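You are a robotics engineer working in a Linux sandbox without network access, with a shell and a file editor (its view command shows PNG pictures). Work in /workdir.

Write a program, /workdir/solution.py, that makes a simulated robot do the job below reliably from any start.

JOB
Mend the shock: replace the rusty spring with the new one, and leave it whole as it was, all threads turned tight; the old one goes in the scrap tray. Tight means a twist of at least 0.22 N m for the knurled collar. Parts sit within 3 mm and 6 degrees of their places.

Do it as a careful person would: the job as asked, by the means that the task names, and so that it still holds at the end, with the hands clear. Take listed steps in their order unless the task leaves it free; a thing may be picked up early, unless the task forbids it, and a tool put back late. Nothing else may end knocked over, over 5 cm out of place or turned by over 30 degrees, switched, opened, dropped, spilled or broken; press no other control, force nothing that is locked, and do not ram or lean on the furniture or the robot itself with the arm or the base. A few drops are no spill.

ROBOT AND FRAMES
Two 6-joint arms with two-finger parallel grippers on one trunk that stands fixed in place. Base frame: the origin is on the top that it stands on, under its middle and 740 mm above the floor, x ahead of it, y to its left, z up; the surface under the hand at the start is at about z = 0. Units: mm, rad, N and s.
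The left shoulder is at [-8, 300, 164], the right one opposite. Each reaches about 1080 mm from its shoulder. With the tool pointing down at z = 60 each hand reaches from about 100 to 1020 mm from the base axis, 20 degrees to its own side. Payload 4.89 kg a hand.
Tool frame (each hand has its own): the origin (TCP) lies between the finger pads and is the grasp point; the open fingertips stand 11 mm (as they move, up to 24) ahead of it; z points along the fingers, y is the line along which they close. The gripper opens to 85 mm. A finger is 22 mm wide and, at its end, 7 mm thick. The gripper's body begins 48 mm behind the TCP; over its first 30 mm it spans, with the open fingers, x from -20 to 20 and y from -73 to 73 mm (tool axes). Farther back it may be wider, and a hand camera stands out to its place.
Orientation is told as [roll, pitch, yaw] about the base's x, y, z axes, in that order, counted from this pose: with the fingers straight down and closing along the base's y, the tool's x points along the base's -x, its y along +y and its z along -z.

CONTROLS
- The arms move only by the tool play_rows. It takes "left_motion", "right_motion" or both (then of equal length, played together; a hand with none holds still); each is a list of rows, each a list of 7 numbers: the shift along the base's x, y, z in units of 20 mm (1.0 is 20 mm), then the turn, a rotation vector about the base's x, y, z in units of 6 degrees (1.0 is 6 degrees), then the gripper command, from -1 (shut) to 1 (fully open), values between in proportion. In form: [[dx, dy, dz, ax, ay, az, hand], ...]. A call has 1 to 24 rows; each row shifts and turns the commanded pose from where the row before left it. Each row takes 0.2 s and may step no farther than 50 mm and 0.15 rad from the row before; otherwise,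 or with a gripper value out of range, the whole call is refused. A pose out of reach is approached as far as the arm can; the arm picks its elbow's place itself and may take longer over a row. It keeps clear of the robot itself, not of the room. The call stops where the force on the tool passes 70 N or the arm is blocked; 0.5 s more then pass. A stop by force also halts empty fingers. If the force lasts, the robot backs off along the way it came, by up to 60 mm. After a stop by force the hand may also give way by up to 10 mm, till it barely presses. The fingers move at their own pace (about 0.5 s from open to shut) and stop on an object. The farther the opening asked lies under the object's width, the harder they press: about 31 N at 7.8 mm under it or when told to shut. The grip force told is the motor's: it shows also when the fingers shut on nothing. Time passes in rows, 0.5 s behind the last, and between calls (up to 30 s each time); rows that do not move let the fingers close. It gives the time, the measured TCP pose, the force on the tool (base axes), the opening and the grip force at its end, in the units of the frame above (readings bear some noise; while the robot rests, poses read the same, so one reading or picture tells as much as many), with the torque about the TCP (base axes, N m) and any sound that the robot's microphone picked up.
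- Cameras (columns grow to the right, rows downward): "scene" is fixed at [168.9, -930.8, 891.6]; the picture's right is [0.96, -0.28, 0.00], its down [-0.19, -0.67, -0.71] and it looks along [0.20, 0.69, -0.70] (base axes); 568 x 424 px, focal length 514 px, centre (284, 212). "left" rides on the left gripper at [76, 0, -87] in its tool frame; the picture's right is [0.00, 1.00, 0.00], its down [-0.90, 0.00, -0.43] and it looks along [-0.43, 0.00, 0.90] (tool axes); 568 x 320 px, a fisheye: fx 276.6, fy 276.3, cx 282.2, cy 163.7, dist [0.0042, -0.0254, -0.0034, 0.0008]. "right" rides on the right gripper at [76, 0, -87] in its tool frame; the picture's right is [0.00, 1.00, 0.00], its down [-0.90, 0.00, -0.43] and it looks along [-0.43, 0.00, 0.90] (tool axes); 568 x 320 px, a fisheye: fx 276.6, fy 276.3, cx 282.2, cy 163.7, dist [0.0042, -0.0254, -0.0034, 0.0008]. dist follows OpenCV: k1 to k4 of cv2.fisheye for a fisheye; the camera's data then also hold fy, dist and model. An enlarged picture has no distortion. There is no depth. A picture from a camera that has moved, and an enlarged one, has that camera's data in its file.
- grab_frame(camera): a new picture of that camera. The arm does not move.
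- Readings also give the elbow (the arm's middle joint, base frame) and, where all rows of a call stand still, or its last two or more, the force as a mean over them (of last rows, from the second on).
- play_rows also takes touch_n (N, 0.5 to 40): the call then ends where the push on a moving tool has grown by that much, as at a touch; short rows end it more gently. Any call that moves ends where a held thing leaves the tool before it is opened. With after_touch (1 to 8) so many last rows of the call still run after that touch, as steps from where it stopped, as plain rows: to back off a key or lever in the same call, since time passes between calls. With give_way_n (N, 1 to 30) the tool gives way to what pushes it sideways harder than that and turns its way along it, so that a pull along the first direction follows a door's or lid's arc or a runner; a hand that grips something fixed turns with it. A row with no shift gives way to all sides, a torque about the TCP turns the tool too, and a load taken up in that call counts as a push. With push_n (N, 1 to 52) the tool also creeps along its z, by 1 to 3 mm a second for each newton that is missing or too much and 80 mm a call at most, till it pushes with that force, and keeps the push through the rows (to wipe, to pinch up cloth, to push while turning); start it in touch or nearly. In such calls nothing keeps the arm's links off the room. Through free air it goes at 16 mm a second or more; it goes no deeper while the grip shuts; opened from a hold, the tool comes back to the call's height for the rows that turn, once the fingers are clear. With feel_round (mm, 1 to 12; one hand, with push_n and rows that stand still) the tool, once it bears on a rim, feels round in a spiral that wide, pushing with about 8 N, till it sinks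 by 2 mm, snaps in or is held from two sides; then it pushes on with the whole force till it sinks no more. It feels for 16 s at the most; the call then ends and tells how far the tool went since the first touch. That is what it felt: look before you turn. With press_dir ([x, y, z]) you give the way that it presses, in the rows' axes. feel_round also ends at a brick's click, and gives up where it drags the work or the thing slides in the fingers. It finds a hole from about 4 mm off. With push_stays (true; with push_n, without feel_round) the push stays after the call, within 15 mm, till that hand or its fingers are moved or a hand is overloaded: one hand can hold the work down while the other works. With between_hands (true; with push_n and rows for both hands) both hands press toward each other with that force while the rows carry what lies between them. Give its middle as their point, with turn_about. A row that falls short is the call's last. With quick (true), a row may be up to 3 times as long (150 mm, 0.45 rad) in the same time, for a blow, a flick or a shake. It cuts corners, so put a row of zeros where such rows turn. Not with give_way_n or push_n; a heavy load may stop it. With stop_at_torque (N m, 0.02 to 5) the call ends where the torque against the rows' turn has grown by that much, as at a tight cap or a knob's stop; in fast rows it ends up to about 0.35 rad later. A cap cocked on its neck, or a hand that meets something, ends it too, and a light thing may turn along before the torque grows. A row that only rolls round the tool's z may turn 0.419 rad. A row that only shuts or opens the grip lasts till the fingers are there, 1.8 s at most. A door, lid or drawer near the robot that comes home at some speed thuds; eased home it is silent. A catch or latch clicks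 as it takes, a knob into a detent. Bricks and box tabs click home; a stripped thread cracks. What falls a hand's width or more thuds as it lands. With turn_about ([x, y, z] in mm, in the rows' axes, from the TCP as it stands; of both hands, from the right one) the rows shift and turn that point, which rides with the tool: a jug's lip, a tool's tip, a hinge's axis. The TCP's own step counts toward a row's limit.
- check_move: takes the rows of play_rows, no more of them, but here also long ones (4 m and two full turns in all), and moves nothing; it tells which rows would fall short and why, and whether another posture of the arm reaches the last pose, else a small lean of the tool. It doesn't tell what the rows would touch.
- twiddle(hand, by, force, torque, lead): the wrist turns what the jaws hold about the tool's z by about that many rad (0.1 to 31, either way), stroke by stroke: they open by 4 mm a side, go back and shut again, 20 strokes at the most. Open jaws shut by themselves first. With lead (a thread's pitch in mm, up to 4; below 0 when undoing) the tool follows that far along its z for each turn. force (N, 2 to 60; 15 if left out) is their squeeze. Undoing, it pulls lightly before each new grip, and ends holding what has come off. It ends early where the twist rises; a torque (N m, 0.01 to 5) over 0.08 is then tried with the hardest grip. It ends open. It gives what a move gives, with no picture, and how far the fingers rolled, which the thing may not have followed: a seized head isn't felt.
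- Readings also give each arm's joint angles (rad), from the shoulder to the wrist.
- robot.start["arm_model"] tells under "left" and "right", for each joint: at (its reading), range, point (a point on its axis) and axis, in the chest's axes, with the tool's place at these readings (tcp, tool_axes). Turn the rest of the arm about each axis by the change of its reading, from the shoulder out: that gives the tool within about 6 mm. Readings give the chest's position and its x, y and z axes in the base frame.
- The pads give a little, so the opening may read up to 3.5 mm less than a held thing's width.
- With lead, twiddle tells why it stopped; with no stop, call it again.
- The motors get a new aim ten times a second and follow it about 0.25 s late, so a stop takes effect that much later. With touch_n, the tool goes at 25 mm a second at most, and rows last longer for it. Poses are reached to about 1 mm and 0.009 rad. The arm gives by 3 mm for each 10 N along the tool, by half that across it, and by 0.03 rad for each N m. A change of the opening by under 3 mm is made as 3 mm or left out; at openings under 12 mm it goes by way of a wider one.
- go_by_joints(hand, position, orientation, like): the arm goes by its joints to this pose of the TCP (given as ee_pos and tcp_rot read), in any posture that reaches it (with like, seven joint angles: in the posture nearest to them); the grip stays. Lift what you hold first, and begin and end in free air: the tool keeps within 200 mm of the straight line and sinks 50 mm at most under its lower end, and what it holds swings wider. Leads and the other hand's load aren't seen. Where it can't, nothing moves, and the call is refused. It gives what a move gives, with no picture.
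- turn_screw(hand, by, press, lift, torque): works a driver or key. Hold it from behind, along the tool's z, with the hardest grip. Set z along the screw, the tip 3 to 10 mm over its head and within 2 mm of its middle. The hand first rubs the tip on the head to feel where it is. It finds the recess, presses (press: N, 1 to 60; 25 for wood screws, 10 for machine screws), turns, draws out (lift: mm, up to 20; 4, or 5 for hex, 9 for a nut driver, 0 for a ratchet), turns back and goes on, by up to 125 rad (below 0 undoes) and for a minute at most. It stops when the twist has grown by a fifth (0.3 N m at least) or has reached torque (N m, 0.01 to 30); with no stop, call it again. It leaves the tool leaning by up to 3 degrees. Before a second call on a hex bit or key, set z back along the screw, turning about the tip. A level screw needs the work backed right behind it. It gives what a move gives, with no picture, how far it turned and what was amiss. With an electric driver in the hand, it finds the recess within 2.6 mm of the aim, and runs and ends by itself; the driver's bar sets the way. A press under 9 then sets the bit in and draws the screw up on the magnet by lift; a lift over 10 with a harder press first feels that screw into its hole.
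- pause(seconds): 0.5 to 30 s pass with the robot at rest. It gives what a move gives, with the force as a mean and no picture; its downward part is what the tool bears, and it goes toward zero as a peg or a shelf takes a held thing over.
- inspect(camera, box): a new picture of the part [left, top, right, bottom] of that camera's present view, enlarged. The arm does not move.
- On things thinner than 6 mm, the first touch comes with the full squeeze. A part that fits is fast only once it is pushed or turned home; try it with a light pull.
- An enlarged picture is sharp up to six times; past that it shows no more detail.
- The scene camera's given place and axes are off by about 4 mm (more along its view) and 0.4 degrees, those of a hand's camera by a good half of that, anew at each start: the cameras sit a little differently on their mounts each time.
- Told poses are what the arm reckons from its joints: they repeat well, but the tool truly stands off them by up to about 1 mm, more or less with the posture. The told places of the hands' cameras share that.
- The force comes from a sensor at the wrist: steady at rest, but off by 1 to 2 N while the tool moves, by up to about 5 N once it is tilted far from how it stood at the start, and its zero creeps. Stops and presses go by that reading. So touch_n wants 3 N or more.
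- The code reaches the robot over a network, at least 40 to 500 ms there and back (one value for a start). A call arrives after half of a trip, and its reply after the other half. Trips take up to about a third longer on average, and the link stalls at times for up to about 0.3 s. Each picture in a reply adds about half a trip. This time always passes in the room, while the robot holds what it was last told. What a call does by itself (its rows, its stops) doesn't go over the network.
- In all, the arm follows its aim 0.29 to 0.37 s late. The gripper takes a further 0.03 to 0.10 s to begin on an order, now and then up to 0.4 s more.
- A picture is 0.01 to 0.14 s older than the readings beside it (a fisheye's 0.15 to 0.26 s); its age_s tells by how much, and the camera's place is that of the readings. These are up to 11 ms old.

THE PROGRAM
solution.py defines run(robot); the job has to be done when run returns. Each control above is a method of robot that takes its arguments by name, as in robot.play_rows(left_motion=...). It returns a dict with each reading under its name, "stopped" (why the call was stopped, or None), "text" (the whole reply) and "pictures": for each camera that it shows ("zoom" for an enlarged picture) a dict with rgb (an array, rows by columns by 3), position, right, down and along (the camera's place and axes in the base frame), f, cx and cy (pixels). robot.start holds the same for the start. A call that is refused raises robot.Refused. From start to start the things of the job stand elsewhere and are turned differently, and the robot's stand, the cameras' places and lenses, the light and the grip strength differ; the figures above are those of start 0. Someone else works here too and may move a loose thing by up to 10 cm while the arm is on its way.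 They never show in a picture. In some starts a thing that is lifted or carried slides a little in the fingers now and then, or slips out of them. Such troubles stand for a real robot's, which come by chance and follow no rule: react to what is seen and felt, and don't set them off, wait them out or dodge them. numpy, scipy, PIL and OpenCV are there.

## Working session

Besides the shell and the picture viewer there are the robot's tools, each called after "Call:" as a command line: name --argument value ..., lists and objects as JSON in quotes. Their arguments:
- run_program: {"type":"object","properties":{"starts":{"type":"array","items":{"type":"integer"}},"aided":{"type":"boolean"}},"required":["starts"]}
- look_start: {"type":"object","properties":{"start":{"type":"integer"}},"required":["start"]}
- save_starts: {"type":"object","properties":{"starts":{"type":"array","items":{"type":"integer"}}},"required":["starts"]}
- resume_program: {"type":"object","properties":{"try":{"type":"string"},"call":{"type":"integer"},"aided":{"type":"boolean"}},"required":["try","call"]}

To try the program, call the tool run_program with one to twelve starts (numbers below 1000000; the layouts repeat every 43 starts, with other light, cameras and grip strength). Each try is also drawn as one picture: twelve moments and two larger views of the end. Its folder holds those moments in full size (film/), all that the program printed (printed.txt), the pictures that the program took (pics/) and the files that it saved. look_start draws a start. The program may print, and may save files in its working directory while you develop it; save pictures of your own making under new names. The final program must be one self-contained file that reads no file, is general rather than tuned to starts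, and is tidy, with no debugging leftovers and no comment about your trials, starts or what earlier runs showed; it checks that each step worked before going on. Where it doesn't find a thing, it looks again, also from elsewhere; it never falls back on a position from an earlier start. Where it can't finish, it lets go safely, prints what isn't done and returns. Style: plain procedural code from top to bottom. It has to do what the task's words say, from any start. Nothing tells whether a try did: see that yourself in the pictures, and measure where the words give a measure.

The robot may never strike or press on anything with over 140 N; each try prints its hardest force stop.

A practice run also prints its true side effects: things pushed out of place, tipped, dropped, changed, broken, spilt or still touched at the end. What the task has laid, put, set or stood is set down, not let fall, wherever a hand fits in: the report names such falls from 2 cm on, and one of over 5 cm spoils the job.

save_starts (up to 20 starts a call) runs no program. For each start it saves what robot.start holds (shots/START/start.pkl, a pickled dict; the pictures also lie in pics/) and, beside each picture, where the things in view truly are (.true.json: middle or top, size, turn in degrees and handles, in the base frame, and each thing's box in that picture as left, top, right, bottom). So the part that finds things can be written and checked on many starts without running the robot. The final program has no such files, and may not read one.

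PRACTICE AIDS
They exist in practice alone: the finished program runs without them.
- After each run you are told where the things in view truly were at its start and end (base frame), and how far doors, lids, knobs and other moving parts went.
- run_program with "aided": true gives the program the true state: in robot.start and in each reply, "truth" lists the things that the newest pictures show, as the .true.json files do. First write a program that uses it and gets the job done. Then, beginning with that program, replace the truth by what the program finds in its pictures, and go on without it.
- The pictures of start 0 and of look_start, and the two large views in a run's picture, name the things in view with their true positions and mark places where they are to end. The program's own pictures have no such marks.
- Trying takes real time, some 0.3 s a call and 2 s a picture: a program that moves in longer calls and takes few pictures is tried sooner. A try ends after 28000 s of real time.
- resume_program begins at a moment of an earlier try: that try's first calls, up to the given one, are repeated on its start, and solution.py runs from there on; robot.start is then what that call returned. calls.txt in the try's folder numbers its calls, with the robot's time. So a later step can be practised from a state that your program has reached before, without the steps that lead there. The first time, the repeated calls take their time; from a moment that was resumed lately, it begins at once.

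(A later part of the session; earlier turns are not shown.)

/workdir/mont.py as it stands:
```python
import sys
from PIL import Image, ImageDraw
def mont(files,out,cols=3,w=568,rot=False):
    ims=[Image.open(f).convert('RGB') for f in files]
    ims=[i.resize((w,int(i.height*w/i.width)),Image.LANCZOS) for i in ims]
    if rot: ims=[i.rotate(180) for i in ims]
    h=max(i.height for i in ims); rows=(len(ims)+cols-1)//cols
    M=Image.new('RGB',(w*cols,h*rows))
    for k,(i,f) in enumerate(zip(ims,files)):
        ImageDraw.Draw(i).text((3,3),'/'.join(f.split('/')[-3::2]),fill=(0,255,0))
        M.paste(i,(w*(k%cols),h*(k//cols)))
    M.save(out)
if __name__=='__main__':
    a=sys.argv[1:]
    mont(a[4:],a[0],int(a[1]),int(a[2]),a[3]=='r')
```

View /workdir/pics/a.png

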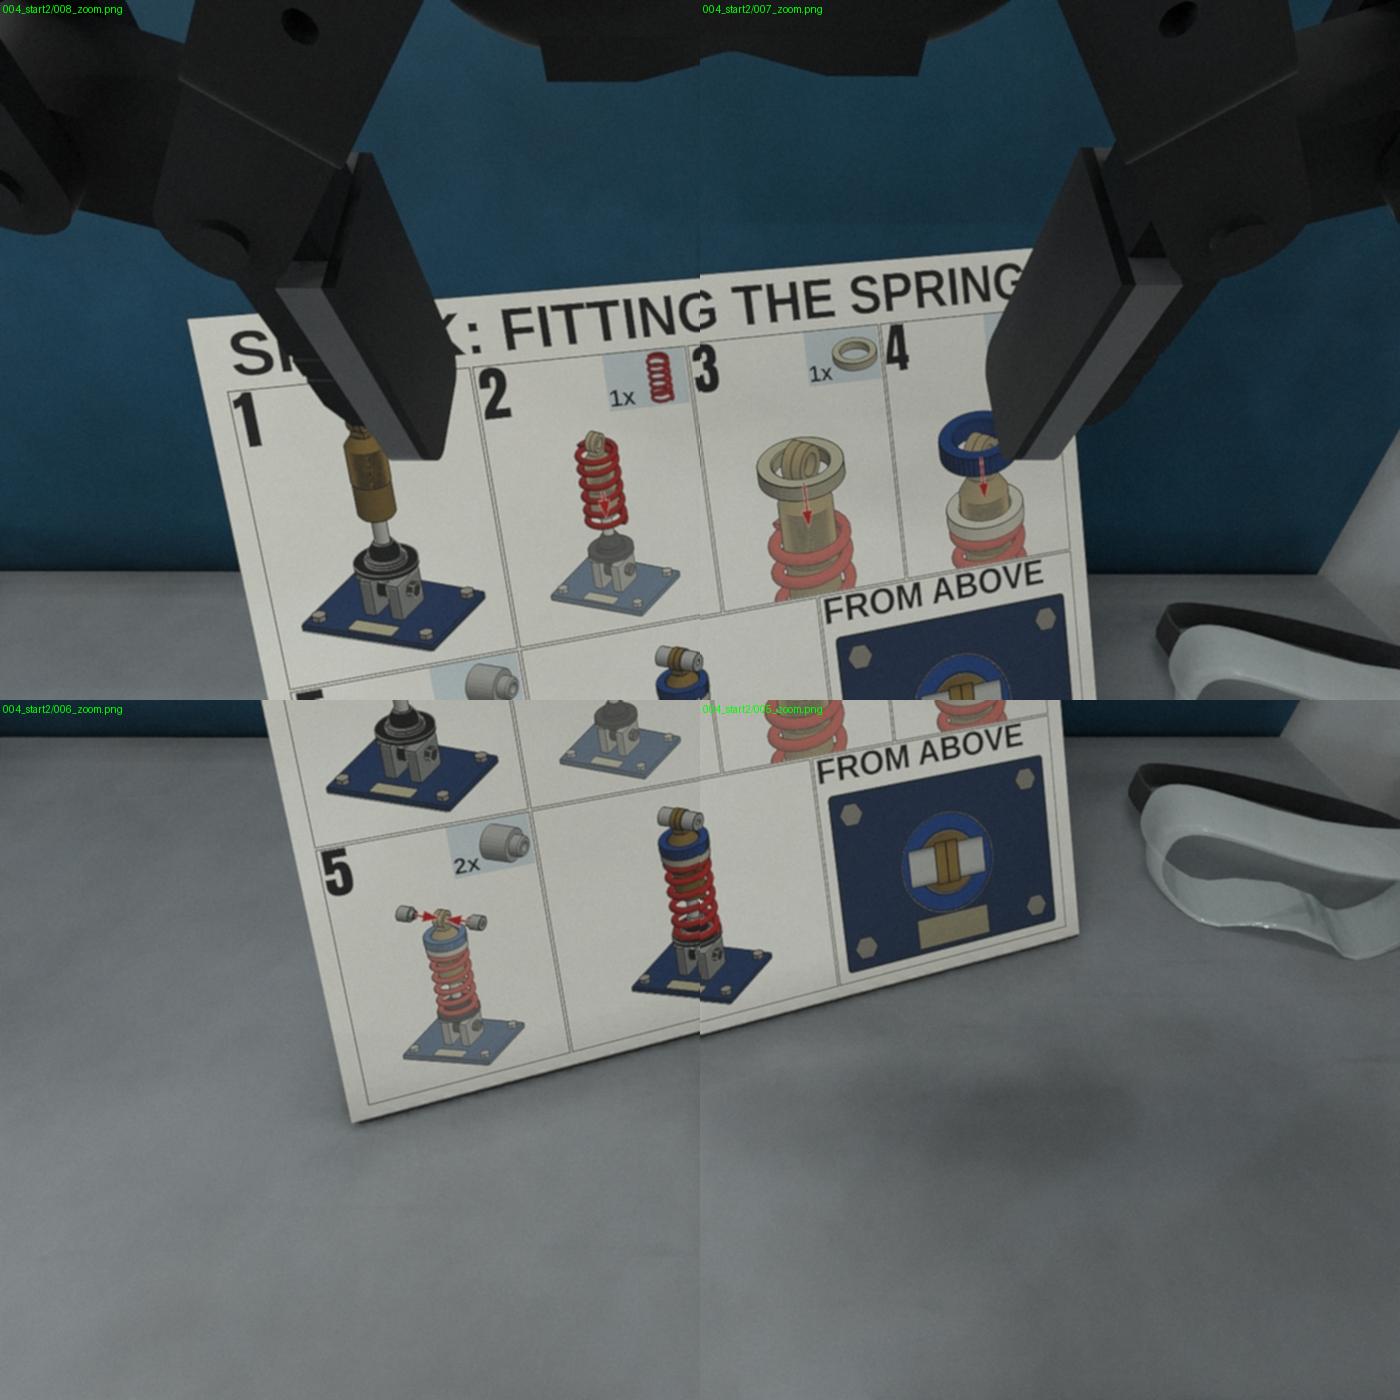

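View /workdir/pics/b.png

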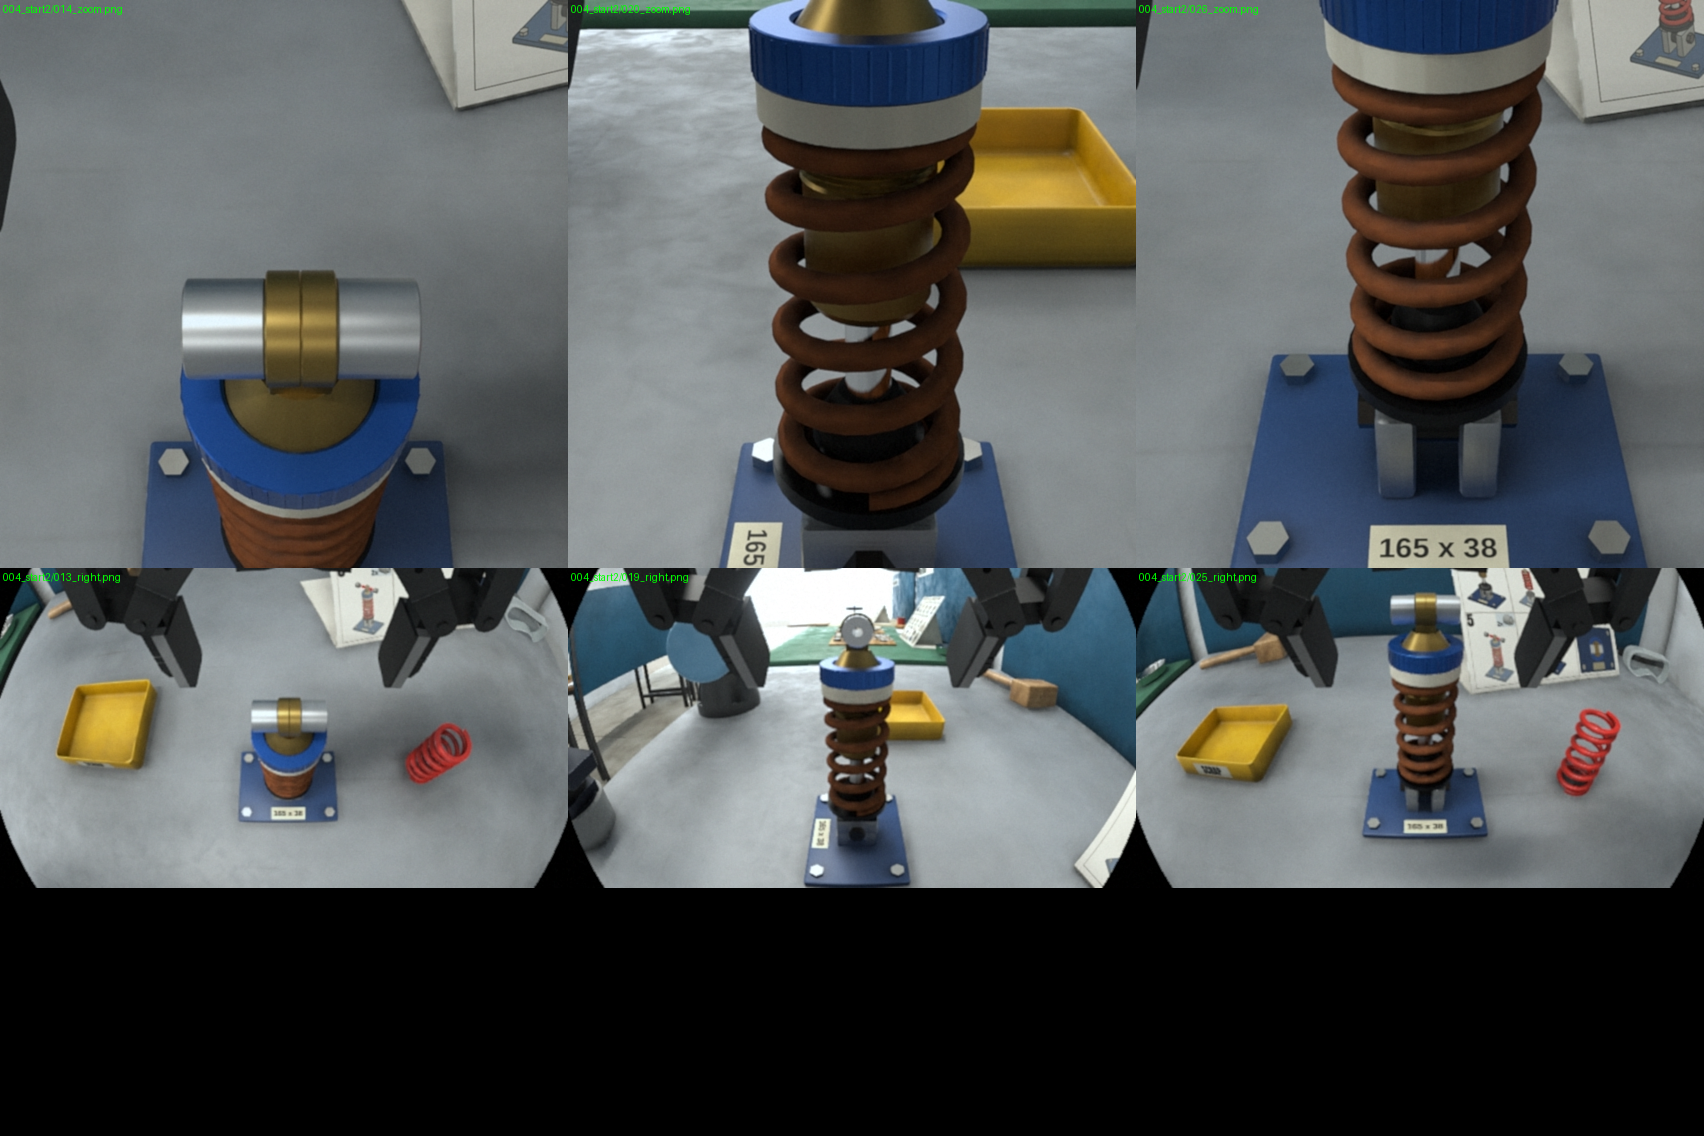

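```bash
cd /workdir; cat > lib.py <<'E'
import numpy as np, cv2
from scipy.spatial.transform import Rotation as Rot
DOWN = np.diag([-1.0, 1.0, -1.0])
S = {'cmd': {}, 'g': {'left': 1, 'right': 1}}
def rpy(r, p, y): return Rot.from_euler('xyz', [r, p, y]).as_matrix() @ DOWN
def note(r):
    S['last'] = r
    return r
def pos(h): return np.array(S['last'][h + '_ee_pos'], float)
def ori(h): return rpy(*S['last'][h + '_tcp_rot'])
def force(h): return np.array(S['last'][h + '_wrist_force'], float)
def sync(h): S['cmd'][h] = (pos(h), ori(h))
def begin(robot):
    S['robot'] = robot; note(robot.start); sync('left'); sync('right')
def gcmd(w): return float(np.clip(w / 42.5 - 1, -1, 1))
def move(h, p=None, R=None, g=None, step=40, still=0, **kw):
    p0, R0 = S['cmd'][h]
    p = p0 if p is None else np.array(p, float); R = R0 if R is None else R
    g = S['g'][h] if g is None else g; S['g'][h] = g
    d = p - p0; w = Rot.from_matrix(R @ R0.T).as_rotvec()
    n = int(max(1, np.ceil(np.linalg.norm(d) / step), np.ceil(np.linalg.norm(w) / 0.13)))
    rows = [list(d / n / 20) + list(w / n / np.radians(6)) + [g]] * n + [[0] * 6 + [g]] * still
    S['cmd'][h] = (p, R)
    for i in range(0, len(rows), 24):
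        r = note(S['robot'].play_rows(**{h + '_motion': rows[i:i + 24]}, **kw))
        if r['stopped']: sync(h); break
    return r
def rel(h, d, **kw): return move(h, S['cmd'][h][0] + d, **kw)
def extra(r):
    return ' | '.join(l for l in r['text'].split('\n') if not l.startswith(('t:', 'left_', 'right_', 'chest', 'right joints', 'left joints')))
def show(h, tag=''):
    r = S['last']
    print(tag, r['t'], r[h + '_ee_pos'], r[h + '_tcp_rot'], 'F', r[h + '_wrist_force'], 'T', r[h + '_wrist_torque'], 'w', r[h + '_grip_width'], r[h + '_finger_force'], extra(r))
def truth(r, *names):
    for t in r['truth']:
        if t['name'] in names: print('   TRUE', t['name'], t['centre'], t['yaw'], t['tilt'])
def side(box=(214, 90, 354, 230)):
    return S['robot'].inspect(camera='right', box=list(box))
E
cat > e1.py <<'E'
def run(robot):
    begin(robot); h='left'
    move('right',[350,-250,330],rpy(0,0,1.571))
    move('right',[350,-160,170],rpy(0,-0.9,1.571))
    move(h,[250,220,300],rpy(0,0,0)); show(h)
    move(h,[250,220,40]); show(h)
    move(h,still=2); show(h,'still')
    for d in (0.3,0.3,0.3,-0.3,-0.3,-0.3):
        rel(h,[d,0,0]); show(h,str(d))
    for w in (85,65,50,30,19,0):
        move(h,[250,220,35],g=gcmd(w),still=2); show(h,'w%d'%w)
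        move(h,[250,220,0],step=3,touch_n=4); show(h,'  touch')
    move(h,[250,220,260],g=gcmd(40))
    move(h,[350,50+19.5,260],rpy(0,0,-np.pi/2)); show(h)
    robot.inspect(camera='left',box=[214,130,354,270])
    move(h,[350,50+19.5,204]); show(h)
    robot.inspect(camera='left',box=[214,160,354,300])
    move(h,g=-1); show(h,'shut')
    robot.inspect(camera='left',box=[214,160,354,300])
    robot.grab_frame(camera='right')
    for i in range(8):
        rel(h,[0,1.5,0],still=1); show(h,'pull')
    rel(h,[0,15,0]); show(h)
    r=robot.inspect(camera='left',box=[214,160,354,300]); truth(r,'eye bush')
    robot.inspect(camera='right',box=[214,160,354,300])
E
cat lib.py e1.py > solution.py
```

```text
(no output)
```

Call:
run_program --starts '[2]' --aided true

```text
start 2: the program ran to its end; ended at 57 s after 42 calls; force stops 1, the hardest at 70 N; side effects: shock bush is still touched; picture: runs/005_start2/film.png
truly, at the start (base frame, mm): new spring middle [371.0, -132.0, 48.0], turned 128.0 degrees; nylon washer middle [350.0, 50.0, 155.0], turned -90.0 degrees; knurled collar middle [350.0, 50.0, 166.0], turned -90.0 degrees; eye bush middle [350.0, 61.0, 195.0], turned 90.0 degrees; eye bush middle [350.0, 39.0, 195.0], turned 90.0 degrees; rusty spring middle [350.0, 50.0, 104.0], turned -90.0 degrees; shock scrap top [430.0, 330.0, 4.0], turned -90.0 degrees; leaflet middle [721.0, -206.0, 133.0], turned -74.0 degrees; scrap tray middle [430.0, 330.0, 18.0], turned -90.0 degrees; wooden mallet middle [790.0, 550.0, 30.0], turned -82.0 degrees
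truly, at the end (base frame, mm): new spring middle [371.0, -132.0, 48.0], turned 128.0 degrees; nylon washer middle [350.0, 50.0, 155.0], turned -90.0 degrees; knurled collar middle [350.0, 50.0, 166.0], turned -90.0 degrees; eye bush middle [351.0, 88.0, 195.0], turned 172.0 degrees; eye bush middle [350.0, 39.0, 195.0], turned 90.0 degrees; rusty spring middle [350.0, 50.0, 104.0], turned -90.0 degrees; shock scrap top [430.0, 330.0, 4.0], turned -90.0 degrees; scrap tray middle [430.0, 330.0, 18.0], turned -90.0 degrees; leaflet middle [721.0, -206.0, 133.0], turned -74.0 degrees
.1 
  touch 35.2 [249.7, 220.0, 24.3] [0.0, 0.0, 0.0] F [-0.4, 0.2, 1.5] T [-0.02, -0.09, 0.0] w 19.2 0.0 stopped in row 6 (left hand): the force on the tool changed by as much as was asked; the commanded pose now lies on the row's line, as far along as the tool got
w0 36.6 [249.9, 220.5, 34.5] [0.0, 0.002, 0.0] F [-0.6, 0.2, -0.2] T [-0.06, -0.08, -0.03] w 0.0 22.4 
  touch 38.4 [250.2, 219.9, 24.0] [0.0, 0.002, 0.0] F [-0.4, 0.1, 0.4] T [-0.02, -0.07, -0.02] w 0.0 21.9 stops so far: 1, the hardest at 70 N | stopped in row 7 (left hand): the force on the tool passed its limit at 70 N (the readings are from after the stop); the commanded pose is now the measured one
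 43.8 [350.6, 69.7, 259.2] [0.002, 0.002, -1.571] F [-0.6, 0.3, 0.1] T [-0.06, -0.07, -0.02] w 40.0 0.0 stops so far: 1, the hardest at 70 N
 45.0 [350.6, 69.3, 203.7] [0.002, 0.0, -1.571] F [-0.4, 0.2, 0.1] T [-0.05, -0.06, -0.02] w 40.0 0.0 stops so far: 1, the hardest at 70 N
shut 46.3 [350.1, 69.3, 203.8] [0.002, 0.0, -1.573] F [-3.0, 0.1, 0.9] T [-0.03, -0.06, -0.06] w 18.9 28.2 heard: pop | stops so far: 1, the hardest at 70 N
pull 47.7 [350.1, 70.7, 203.5] [0.002, 0.0, -1.573] F [-2.8, 0.7, 0.4] T [-0.03, -0.06, -0.06] w 18.9 28.2 stops so far: 1, the hardest at 70 N
pull 49.0 [350.3, 72.6, 203.5] [0.002, 0.0, -1.573] F [-1.5, -0.4, 0.2] T [-0.03, -0.05, -0.04] w 18.9 28.7 stops so far: 1, the hardest at 70 N
pull 50.1 [350.4, 73.5, 203.4] [0.002, 0.0, -1.573] F [-2.5, -0.7, 0.3] T [-0.07, -0.03, -0.07] w 18.9 28.7 stops so far: 1, the hardest at 70 N
pull 51.3 [350.6, 75.7, 203.4] [0.002, 0.0, -1.571] F [-0.2, -0.2, 0.1] T [0.02, -0.04, -0.04] w 18.9 28.6 stops so far: 1, the hardest at 70 N
pull 52.5 [351.1, 76.6, 203.4] [0.002, 0.0, -1.571] F [-0.3, 0.0, 0.0] T [-0.02, -0.06, -0.05] w 18.9 28.8 stops so far: 1, the hardest at 70 N
pull 53.6 [350.8, 77.8, 203.2] [0.002, 0.0, -1.571] F [-0.2, -0.1, 0.1] T [0.01, -0.04, -0.04] w 18.9 28.8 stops so far: 1, the hardest at 70 N
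pull 54.8 [350.3, 79.3, 203.4] [0.002, 0.0, -1.571] F [-0.2, 0.2, 0.1] T [-0.04, -0.04, -0.02] w 18.9 29.1 stops so far: 1, the hardest at 70 N
pull 56.0 [350.4, 81.4, 202.9] [0.002, 0.0, -1.571] F [-0.5, -0.1, 0.2] T [0.01, -0.08, -0.02] w 18.9 29.3 stops so far: 1, the hardest at 70 N
 56.9 [350.7, 96.2, 203.4] [0.002, 0.0, -1.571] F [-0.1, -0.2, -0.1] T [0.01, -0.04, -0.04] w 18.9 28.9 stops so far: 1, the hardest at 70 N
   TRUE eye bush [351.0, 88.0, 195.0] 170.0 90
   TRUE eye bush [350.0, 39.0, 195.0] 90.0 90
```

```bash
cd /workdir; head -20 runs/005_start2/printed.txt | cut -c1-135; P=runs/005_start2/pics; python3 mont.py pics/b.png 3 500 r $P/0[1-9]*.png
```

```text
 8.3 [251.0, 219.9, 300.3] [0.002, -0.002, 0.0] F [-0.1, 0.1, 0.2] T [-0.02, -0.01, -0.03] w 85.1 0.0 
 10.4 [250.4, 220.1, 40.4] [0.0, 0.002, 0.0] F [-0.4, 0.2, 0.5] T [-0.02, -0.09, -0.01] w 85.1 0.1 
still 11.8 [250.7, 220.0, 40.3] [0.0, 0.0, 0.0] F [-0.5, 0.0, 0.3] T [0.0, -0.09, -0.02] w 85.1 0.0 
0.3 12.8 [250.6, 220.0, 40.3] [0.0, 0.0, 0.0] F [-0.4, 0.0, 0.4] T [-0.01, -0.08, -0.02] w 85.1 0.1 
0.3 13.8 [250.7, 220.0, 40.3] [0.0, 0.0, 0.0] F [-0.3, 0.1, 0.4] T [-0.03, -0.06, -0.02] w 85.1 0.0 
0.3 14.7 [251.4, 219.4, 40.0] [0.0, 0.0, 0.0] F [-0.2, 0.1, 0.4] T [-0.03, -0.05, -0.03] w 85.1 0.0 
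-0.3 15.7 [251.4, 219.4, 40.0] [0.0, 0.0, 0.0] F [-0.5, 0.1, 0.3] T [-0.02, -0.09, -0.02] w 85.1 0.0 
-0.3 16.7 [250.6, 219.8, 40.2] [0.0, 0.0, 0.0] F [-0.4, 0.1, 0.2] T [-0.02, -0.08, -0.03] w 85.1 0.0 
-0.3 17.6 [250.7, 219.8, 40.2] [0.0, 0.0, 0.0] F [-0.3, 0.0, 0.3] T [0.0, -0.08, -0.03] w 85.1 0.1 
w85 19.0 [250.8, 219.6, 35.1] [0.0, 0.0, 0.0] F [-0.4, 0.0, 0.3] T [-0.02, -0.07, -0.04] w 85.1 0.1 
  touch 21.7 [250.7, 219.9, 10.8] [0.0, 0.0, 0.0] F [-0.3, 0.4, 0.4] T [-0.05, -0.04, -0.03] w 85.1 0.1 stopped in row 11 (left hand): 
w65 23.1 [250.2, 219.9, 34.5] [0.0, 0.0, 0.0] F [-0.5, 0.1, -0.2] T [-0.02, -0.06, -0.04] w 65.5 0.0 
  touch 25.3 [250.2, 219.8, 17.6] [0.0, 0.0, 0.0] F [-0.2, 0.0, 1.5] T [0.0, -0.07, -0.04] w 65.5 0.7 stopped in row 8 (left hand): the
w50 26.7 [249.4, 220.0, 34.9] [0.0, 0.0, 0.0] F [-0.4, 0.3, -0.2] T [-0.04, -0.04, -0.03] w 50.0 0.0 
  touch 28.8 [249.7, 219.9, 21.0] [0.0, 0.0, 0.0] F [-0.1, 0.3, 1.5] T [-0.05, -0.07, -0.03] w 50.0 0.0 stopped in row 7 (left hand): t
w30 30.2 [249.7, 220.0, 34.7] [-0.002, 0.0, 0.0] F [-0.4, -0.1, -0.1] T [0.0, -0.07, -0.02] w 30.0 0.0 
  touch 32.0 [250.0, 219.8, 23.4] [0.0, 0.0, 0.0] F [0.1, 0.2, 1.3] T [-0.07, -0.06, -0.03] w 30.0 0.0 stopped in row 6 (left hand): th
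w19 33.4 [249.6, 219.7, 35.0] [0.0, 0.0, 0.0] F [-0.2, 0.0, -0.2] T [-0.01, -0.02, -0.05] w 19.2 0.1 
  touch 35.2 [249.7, 220.0, 24.3] [0.0, 0.0, 0.0] F [-0.4, 0.2, 1.5] T [-0.02, -0.09, 0.0] w 19.2 0.0 stopped in row 6 (left hand): the
w0 36.6 [249.9, 220.5, 34.5] [0.0, 0.002, 0.0] F [-0.6, 0.2, -0.2] T [-0.06, -0.08, -0.03] w 0.0 22.4 
```

View /workdir/pics/b.png

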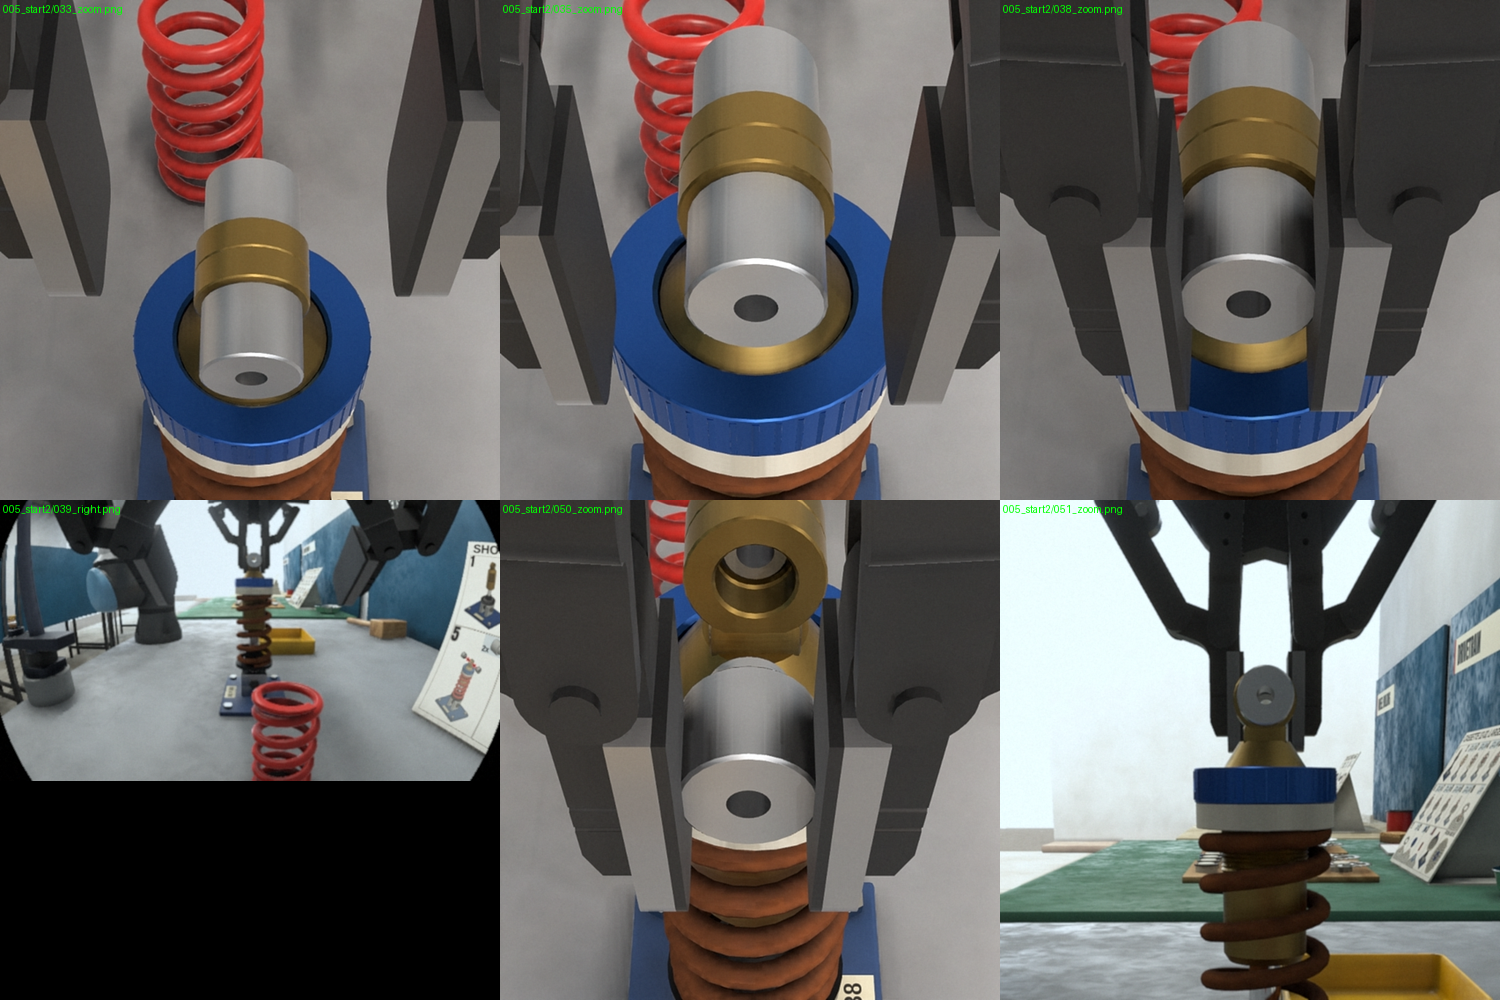

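```bash
cd /workdir; python3 - <<'E'
s=open('lib.py').read()
s=s.replace("'right joints', 'left joints')))","'right joints', 'left joints', 'stops so far')))[:230]")
open('lib.py','w').write(s)
E
cat > e1.py <<'E'
def run(robot):
    begin(robot); h='left'
    move('right',[350,-250,330],rpy(0,0,1.571))
    move('right',[350,-160,170],rpy(0,-0.9,1.571))
    for sg,park in ((1,[250,180]),(-1,[250,250])):
        move(h,[350,50+sg*19.5,260],rpy(0,0,-sg*np.pi/2),g=gcmd(40))
        move(h,[350,50+sg*19.5,211.5])
        move(h,g=-1); show(h,'shut')
        rel(h,[0,sg*20,0],step=5); show(h,'pull')
        rel(h,[0,0,50])
        move(h,park+[260],rpy(0,0,0)); move(h,park+[32])
        move(h,park+[20],step=1,touch_n=3); show(h,'down')
        move(h,g=gcmd(30)); show(h,'open')
        rel(h,[0,0,40]); r=robot.inspect(camera='left',box=[214,130,354,270]); truth(r,'eye bush')
        move(h,park+[260])
    move(h,[350,50,260],rpy(0,0,0),g=gcmd(65))
    move(h,[350,50,182]); 
    side((234,170,334,270))
    move(h,g=-1); show(h,'shut')
    side((234,170,334,270))
    for i in range(8):
        r=note(robot.twiddle(hand=h,by=-3.14,force=20,torque=1.0,lead=-2)); show(h,'tw'); sync(h)
        r=side((234,170,334,270)); truth(r,'knurled collar','nylon washer','rusty spring')
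        if r is None or S['last'][h+'_finger_force']>5: break
E
cat lib.py e1.py > solution.py
```

```text
(no output)
```

Call:
run_program --starts '[2]' --aided true

```text
start 2: the program ran to its end; ended at 247 s after 47 calls; force stops 0; side effects: none; picture: runs/006_start2/film.png
truly, at the start (base frame, mm): new spring middle [371.0, -132.0, 48.0], turned 128.0 degrees; nylon washer middle [350.0, 50.0, 155.0], turned -90.0 degrees; knurled collar middle [350.0, 50.0, 166.0], turned -90.0 degrees; eye bush middle [350.0, 61.0, 195.0], turned 90.0 degrees; eye bush middle [350.0, 39.0, 195.0], turned 90.0 degrees; rusty spring middle [350.0, 50.0, 104.0], turned -90.0 degrees; shock scrap top [430.0, 330.0, 4.0], turned -90.0 degrees; leaflet middle [721.0, -206.0, 133.0], turned -74.0 degrees; scrap tray middle [430.0, 330.0, 18.0], turned -90.0 degrees; wooden mallet middle [790.0, 550.0, 30.0], turned -82.0 degrees
truly, at the end (base frame, mm): new spring middle [371.0, -132.0, 48.0], turned 128.0 degrees; nylon washer middle [350.0, 50.0, 156.0], turned -90.0 degrees; knurled collar middle [350.0, 50.0, 172.0], turned -95.0 degrees; eye bush middle [258.0, 183.0, 10.0], turned 90.0 degrees; eye bush middle [259.0, 252.0, 10.0], turned -90.0 degrees; rusty spring middle [350.0, 50.0, 104.0], turned -90.0 degrees; shock scrap top [430.0, 330.0, 4.0], turned -90.0 degrees; scrap tray middle [430.0, 330.0, 18.0], turned -90.0 degrees; leaflet middle [721.0, -206.0, 133.0], turned -74.0 degrees
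TRUE eye bush [259.0, 252.0, 10.0] -90.0 90
shut 51.2 [350.0, 50.0, 182.3] [0.004, 0.007, 0.0] F [-0.4, 0.9, 2.2] T [0.06, 0.05, 0.02] w 50.7 28.6 
tw 74.7 [350.0, 49.7, 183.1] [0.018, -0.005, -0.002] F [-0.1, 0.1, -0.3] T [-0.04, -0.04, -0.02] w 64.0 0.1 fingers rolled: -3.142 | strokes: 3
   TRUE nylon washer [350.0, 50.0, 156.0] -90.0 0
   TRUE knurled collar [350.0, 50.0, 167.0] 90.0 0
   TRUE rusty spring [350.0, 50.0, 104.0] -90.0 0
tw 99.7 [349.3, 49.5, 184.8] [0.023, -0.007, -0.005] F [-0.2, -0.1, 0.1] T [0.0, -0.04, -0.02] w 64.0 0.0 fingers rolled: -3.142 | strokes: 3
   TRUE nylon washer [350.0, 50.0, 156.0] -90.0 0
   TRUE knurled collar [350.0, 50.0, 167.0] -91.0 0
   TRUE rusty spring [350.0, 50.0, 104.0] -90.0 0
tw 123.6 [349.8, 49.3, 185.3] [0.035, -0.004, -0.009] F [0.1, 0.3, 0.1] T [-0.07, 0.03, -0.02] w 64.0 0.1 fingers rolled: -3.142 | strokes: 3
   TRUE nylon washer [350.0, 50.0, 156.0] -90.0 0
   TRUE knurled collar [350.0, 50.0, 168.0] 89.0 0
   TRUE rusty spring [350.0, 50.0, 104.0] -90.0 0
tw 149.1 [350.0, 49.4, 186.8] [0.036, -0.002, -0.011] F [0.4, 0.4, -0.1] T [-0.07, 0.06, -0.02] w 64.0 0.1 fingers rolled: -3.142 | strokes: 3
   TRUE nylon washer [350.0, 50.0, 156.0] -90.0 0
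   TRUE knurled collar [350.0, 50.0, 169.0] -92.0 0
   TRUE rusty spring [350.0, 50.0, 104.0] -90.0 0
tw 173.1 [349.6, 49.3, 187.8] [0.037, 0.003, -0.016] F [0.2, 0.4, 0.1] T [-0.07, 0.02, -0.02] w 64.0 0.1 fingers rolled: -3.142 | strokes: 3
   TRUE nylon washer [350.0, 50.0, 156.0] -90.0 0
   TRUE knurled collar [350.0, 50.0, 170.0] 88.0 0
   TRUE rusty spring [350.0, 50.0, 104.0] -90.0 0
tw 198.1 [349.6, 49.3, 189.2] [0.035, 0.003, -0.017] F [0.0, 0.3, 0.1] T [-0.04, -0.02, -0.01] w 64.0 0.1 fingers rolled: -3.142 | strokes: 3
   TRUE nylon washer [350.0, 50.0, 156.0] -90.0 0
   TRUE knurled collar [350.0, 50.0, 170.0] -93.0 0
   TRUE rusty spring [350.0, 50.0, 104.0] -90.0 0
tw 223.2 [350.4, 49.2, 190.5] [0.033, 0.002, -0.019] F [0.1, 0.2, -0.1] T [-0.04, -0.02, -0.02] w 64.0 0.0 fingers rolled: -3.142 | strokes: 3
   TRUE nylon washer [350.0, 50.0, 156.0] -90.0 0
   TRUE knurled collar [350.0, 50.0, 171.0] 86.0 0
   TRUE rusty spring [350.0, 50.0, 104.0] -90.0 0
tw 247.2 [350.7, 49.5, 191.5] [0.031, 0.004, -0.019] F [0.0, 0.3, -0.2] T [-0.06, -0.02, -0.04] w 64.0 0.0 fingers rolled: -3.142 | strokes: 3
   TRUE nylon washer [350.0, 50.0, 156.0] -90.0 0
   TRUE knurled collar [350.0, 50.0, 172.0] -95.0 0
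   TRUE rusty spring [350.0, 50.0, 104.0] -90.0 0
```

```bash
cd /workdir; ls -la --time-style=full-iso runs/006_start2/ solution.py| cut -c25-; head -12 runs/006_start2/printed.txt | cut -c1-175; P=runs/006_start2/pics; F=($P/0[0-9]*zoom.png); python3 mont.py pics/b.png 3 450 r ${F[0]} ${F[1]} ${F[2]} ${F[3]} ${F[6]} ${F[11]}
```

```text
 3129 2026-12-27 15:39:33.621661035 +0000 solution.py



    4096 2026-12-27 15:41:40.487677567 +0000 .
    4096 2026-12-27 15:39:42.355672584 +0000 ..
     900 1970-01-01 00:00:00.000000000 +0000 calls.txt
    4096 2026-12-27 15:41:40.475677566 +0000 film
 1344038 1970-01-01 00:00:00.000000000 +0000 film.png
    4096 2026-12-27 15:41:32.076663961 +0000 pics
    3850 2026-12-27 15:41:32.083677212 +0000 printed.txt
    3129 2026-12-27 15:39:42.362792457 +0000 solution.py
shut 11.2 [349.9, 69.3, 212.5] [-0.004, -0.002, -1.568] F [-0.2, 0.0, 0.3] T [-0.03, -0.03, -0.02] w 18.9 28.7 heard: pop
pull 12.8 [350.0, 89.7, 212.0] [-0.004, -0.002, -1.568] F [-0.6, -0.2, 0.1] T [0.01, -0.1, -0.02] w 18.9 28.8 
down 21.7 [250.1, 180.5, 26.9] [-0.004, 0.0, 0.0] F [-0.2, 0.3, 0.8] T [-0.06, -0.08, -0.02] w 18.9 29.4 stopped in row 8 (left hand): the force on the tool changed by as much
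open 22.9 [250.1, 180.5, 26.9] [-0.004, 0.0, 0.0] F [-0.4, -0.1, 0.3] T [0.02, -0.06, -0.02] w 30.3 0.1 
   TRUE eye bush [258.0, 183.0, 10.0] 90.0 90
   TRUE eye bush [350.0, 39.0, 195.0] 90.0 90
shut 31.6 [350.0, 30.3, 211.7] [0.007, 0.002, 1.569] F [-0.3, -0.1, 0.2] T [0.01, -0.08, -0.02] w 18.9 28.7 heard: pop
pull 33.2 [349.7, 10.5, 211.6] [0.007, 0.002, 1.569] F [-0.2, 0.2, 0.2] T [-0.04, -0.02, -0.02] w 18.9 28.9 
down 42.1 [250.2, 249.8, 26.7] [-0.001, -0.002, 0.002] F [-0.1, 0.1, 1.0] T [-0.01, -0.05, 0.0] w 18.9 29.1 stopped in row 9 (left hand): the force on the tool changed by as m
open 43.3 [250.2, 249.8, 26.6] [-0.001, -0.002, 0.002] F [-0.3, 0.1, 0.4] T [-0.01, -0.06, 0.0] w 30.3 0.1 
   TRUE eye bush [258.0, 183.0, 10.0] 90.0 90
   TRUE eye bush [259.0, 252.0, 10.0] -90.0 90
```

View /workdir/pics/b.png

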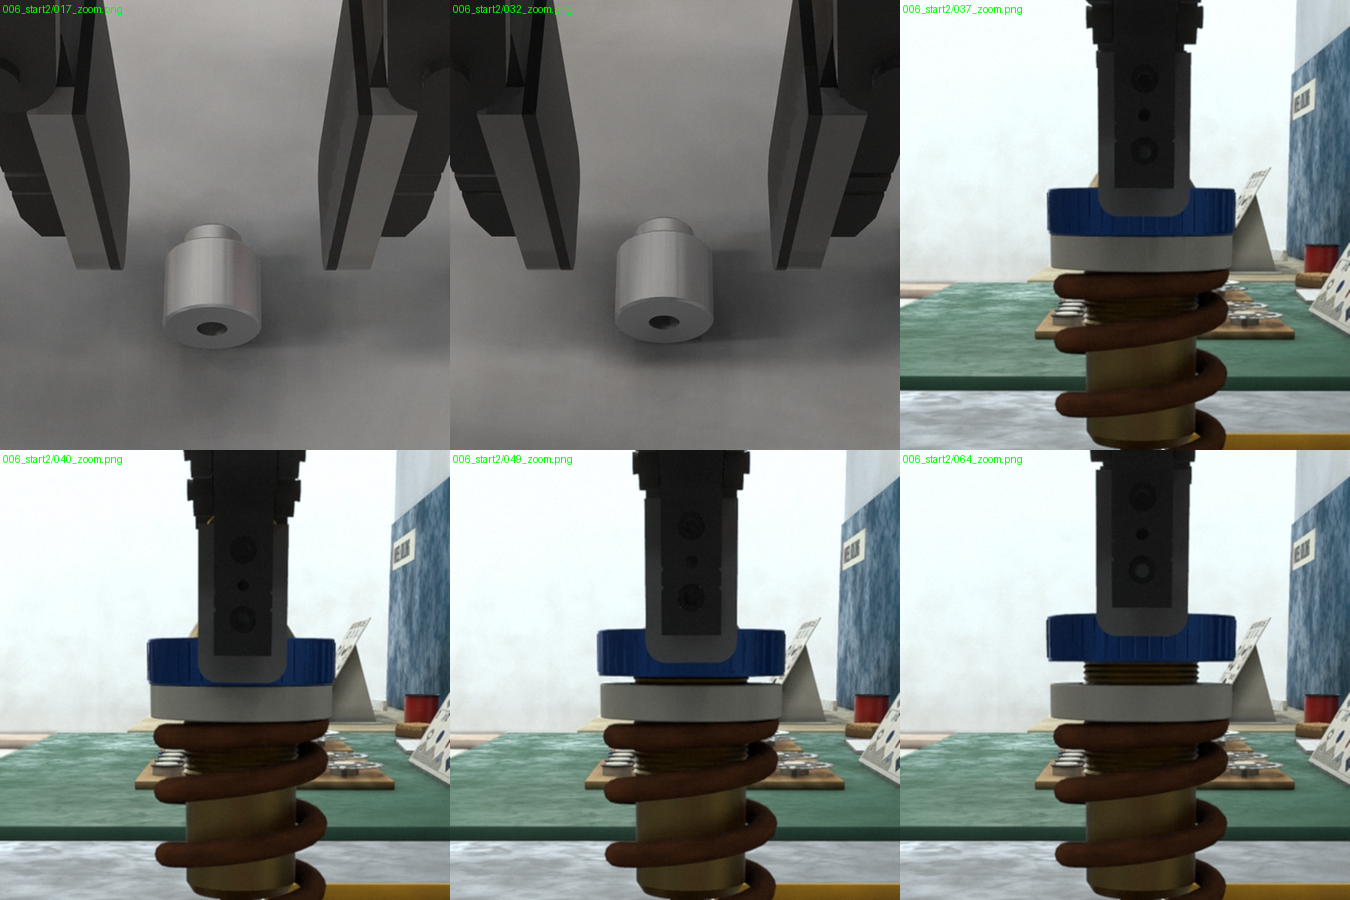

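```bash
cd /workdir; cat runs/006_start2/calls.txt | sed -n 24,33p; cat >> lib.py <<'E'
def spin(h, ang, dz=0, g=None, rate=0.41, still=0, **kw):
    p0, R0 = S['cmd'][h]
    g = S['g'][h] if g is None else g; S['g'][h] = g
    n = int(np.ceil(abs(ang) / rate)); ax = -R0[:, 2]
    rows = [list(ax * dz / n / 20) + list(ax * ang / n / np.radians(6)) + [g]] * n + [[0] * 6 + [g]] * still
    S['cmd'][h] = (p0 + ax * dz, Rot.from_rotvec(ax * ang).as_matrix() @ R0)
    r = note(S['robot'].play_rows(**{h + '_motion': rows}, **kw))
    if r['stopped']: sync(h)
    return r
E
cat > e1.py <<'E'
def run(robot):
    begin(robot); h='left'
    move(h,[350,50,182],rpy(0,0,0),g=gcmd(62))
    q=S['last'][h+'_joint angles'][6]
    spin(h,-2.7-q); show(h,'back')
    for i in range(12):
        move(h,g=-1); show(h,'shut')
        r=spin(h,5.4,5.4/6.283*1.5); show(h,'tw')
        rel(h,[0,0,2],still=2); show(h,'pull')
        free=force(h)[2]>-2.5
        r=side((234,170,334,270)); truth(r,'knurled collar')
        if free and i>3: break
        rel(h,[0,0,-2])
        move(h,g=gcmd(62))
        spin(h,-5.4)
    rel(h,[0,0,10],step=2); show(h,'lift')
    side((234,170,334,270))
    rel(h,[0,0,50],step=10); show(h,'lift')
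    r=robot.inspect(camera='left',box=[200,152,368,320]); truth(r,'knurled collar')
    side((234,170,334,270))
E
cat lib.py e1.py > solution.py
```

```text
24 44.2 s play_rows
25 44.3 s inspect
26 46.1 s play_rows
27 48.1 s play_rows
28 49.3 s play_rows
29 49.3 s inspect
30 51.2 s play_rows
31 51.3 s inspect
32 74.7 s twiddle
33 74.8 s inspect
```

Call:
resume_program --try "006_start2" --call 26 --aided true

```text
start 2: the program ran to its end; ended at 105 s after 39 calls; force stops 4, the hardest at 96 N; side effects: none; picture: runs/007_start2/film.png
truly, at the start (base frame, mm): new spring middle [371.0, -132.0, 48.0], turned 128.0 degrees; nylon washer middle [350.0, 50.0, 155.0], turned -90.0 degrees; knurled collar middle [350.0, 50.0, 166.0], turned -90.0 degrees; eye bush middle [350.0, 61.0, 195.0], turned 90.0 degrees; eye bush middle [350.0, 39.0, 195.0], turned 90.0 degrees; rusty spring middle [350.0, 50.0, 104.0], turned -90.0 degrees; shock scrap top [430.0, 330.0, 4.0], turned -90.0 degrees; leaflet middle [721.0, -206.0, 133.0], turned -74.0 degrees; scrap tray middle [430.0, 330.0, 18.0], turned -90.0 degrees; wooden mallet middle [790.0, 550.0, 30.0], turned -82.0 degrees
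truly, at the end (base frame, mm): new spring middle [371.0, -132.0, 48.0], turned 128.0 degrees; nylon washer middle [350.0, 50.0, 156.0], turned -90.0 degrees; knurled collar middle [350.0, 50.0, 166.0], turned 9.0 degrees; eye bush middle [258.0, 183.0, 10.0], turned 90.0 degrees; eye bush middle [259.0, 252.0, 10.0], turned -90.0 degrees; rusty spring middle [350.0, 50.0, 104.0], turned -90.0 degrees; shock scrap top [430.0, 330.0, 4.0], turned -90.0 degrees; scrap tray middle [430.0, 330.0, 18.0], turned -90.0 degrees; leaflet middle [721.0, -206.0, 133.0], turned -74.0 degrees
.08, 0.02, -0.03] w 0.0 23.3 
tw 54.7 [338.6, 91.6, 188.6] [-0.051, -0.04, 2.476] F [0.4, 0.1, 0.1] T [-0.04, 0.08, -0.02] w 0.0 22.8 left hand out of reach, approached as far as the arm can: row 12 (row 12: joint 6 at its end (1 is at the shoulder); short by 1.0 mm and 0.227 rad)
pull 56.1 [338.6, 91.5, 190.5] [-0.051, -0.04, 2.475] F [0.3, 0.3, -0.1] T [-0.07, 0.04, -0.01] w 0.0 22.3 
   TRUE knurled collar [350.0, 50.0, 166.0] -95.0 0
shut 63.5 [338.8, 91.6, 188.5] [-0.056, 0.017, -2.925] F [-0.1, 0.4, 0.1] T [-0.08, -0.03, -0.02] w 0.0 22.5 
tw 67.2 [338.9, 92.0, 189.8] [-0.051, -0.042, 2.478] F [0.1, 0.7, 0.4] T [-0.12, 0.01, -0.03] w 0.0 22.4 
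pull 68.6 [338.8, 91.9, 191.8] [-0.051, -0.042, 2.477] F [0.4, 1.1, 0.1] T [-0.18, 0.05, -0.01] w 0.0 22.4 
   TRUE knurled collar [350.0, 50.0, 166.0] -24.0 0
shut 74.6 [358.6, 99.3, 192.6] [0.061, -0.052, 0.211] F [0.0, 0.3, 0.1] T [-0.05, 0.0, 0.0] w 0.0 23.8 
tw 76.8 [359.6, 100.7, 193.9] [-0.064, -0.026, 2.517] F [-0.1, 0.5, 0.3] T [-0.1, -0.02, -0.02] w 0.0 23.1 left hand out of reach, approached as far as the arm can: row 7 (row 7: joint 6 at its end (1 is at the shoulder); short by 1.0 mm and 0.384 rad)
pull 78.1 [359.5, 100.4, 195.8] [-0.066, -0.026, 2.515] F [-0.1, 0.5, 0.1] T [-0.09, -0.02, -0.03] w 0.0 23.5 
   TRUE knurled collar [350.0, 50.0, 166.0] 8.0 0
shut 84.3 [377.8, 97.9, 194.9] [0.082, -0.033, -0.234] F [-0.1, 0.3, 0.2] T [-0.06, -0.01, -0.02] w 0.0 23.3 
tw 86.7 [378.1, 99.9, 195.5] [-0.084, -0.005, 2.527] F [0.3, 0.3, 0.2] T [-0.07, 0.03, -0.04] w 0.0 23.9 left hand out of reach, approached as far as the arm can: row 8 (row 8: joint 6 at its end (1 is at the shoulder); short by 2.0 mm and 0.332 rad)
pull 88.1 [378.3, 99.9, 197.4] [-0.084, -0.005, 2.524] F [0.3, 0.3, -0.1] T [-0.08, 0.03, -0.05] w 0.0 22.5 
   TRUE knurled collar [350.0, 50.0, 166.0] 9.0 0
shut 95.4 [378.7, 99.5, 195.7] [-0.056, 0.063, -2.88] F [0.1, 0.4, -0.1] T [-0.07, 0.01, -0.03] w 0.0 23.6 
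tw 99.0 [378.5, 99.2, 196.8] [-0.087, -0.012, 2.527] F [0.0, 0.5, 0.0] T [-0.08, -0.01, -0.04] w 0.0 23.4 
pull 100.4 [378.7, 99.2, 199.1] [-0.087, -0.012, 2.525] F [0.2, 0.4, -0.1] T [-0.09, 0.02, -0.03] w 0.0 23.1 
   TRUE knurled collar [350.0, 50.0, 166.0] 9.0 0
lift 102.2 [378.7, 99.1, 208.4] [-0.087, -0.012, 2.525] F [0.2, 0.2, -0.2] T [-0.04, 0.04, -0.03] w 0.0 23.2 
lift 104.3 [378.3, 99.3, 258.3] [-0.087, -0.012, 2.525] F [0.2, 0.6, -0.4] T [-0.1, 0.02, -0.03] w 0.0 23.3 
   TRUE knurled collar [350.0, 50.0, 166.0] 9.0 0
```

```bash
cd /workdir; sed -i 's/    move(h,\[350,50,182\],rpy(0,0,0),g=gcmd(62))/    move(h,[350,50,260],rpy(0,0,0),g=gcmd(62)); move(h,[350,50,182])/' e1.py
python3 - <<'E'
s=open('lib.py').read()
s=s.replace("S = {'cmd'","LOG = open('log.txt', 'w')\ndef print(*a):\n    LOG.write(' '.join(str(x) for x in a) + '\\n'); LOG.flush()\nS = {'cmd'")
open('lib.py','w').write(s)
E
cat lib.py e1.py > solution.py
```

```text
(no output)
```

Call:
resume_program --try "006_start2" --call 26 --aided true

```text
start 2: the program ran to its end; ended at 153 s after 61 calls; force stops 0; side effects: shock collar is still touched; picture: runs/008_start2/film.png
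truly, at the start (base frame, mm): new spring middle [371.0, -132.0, 48.0], turned 128.0 degrees; nylon washer middle [350.0, 50.0, 155.0], turned -90.0 degrees; knurled collar middle [350.0, 50.0, 166.0], turned -90.0 degrees; eye bush middle [350.0, 61.0, 195.0], turned 90.0 degrees; eye bush middle [350.0, 39.0, 195.0], turned 90.0 degrees; rusty spring middle [350.0, 50.0, 104.0], turned -90.0 degrees; shock scrap top [430.0, 330.0, 4.0], turned -90.0 degrees; leaflet middle [721.0, -206.0, 133.0], turned -74.0 degrees; scrap tray middle [430.0, 330.0, 18.0], turned -90.0 degrees; wooden mallet middle [790.0, 550.0, 30.0], turned -82.0 degrees
truly, at the end (base frame, mm): new spring middle [371.0, -132.0, 48.0], turned 128.0 degrees; nylon washer middle [350.0, 50.0, 156.0], turned -90.0 degrees; knurled collar middle [350.0, 50.0, 238.0], turned -133.0 degrees; eye bush middle [258.0, 183.0, 10.0], turned 90.0 degrees; eye bush middle [259.0, 252.0, 10.0], turned -90.0 degrees; rusty spring middle [350.0, 50.0, 104.0], turned -90.0 degrees; leaflet middle [721.0, -206.0, 133.0], turned -74.0 degrees; scrap tray middle [430.0, 330.0, 18.0], turned -90.0 degrees
```

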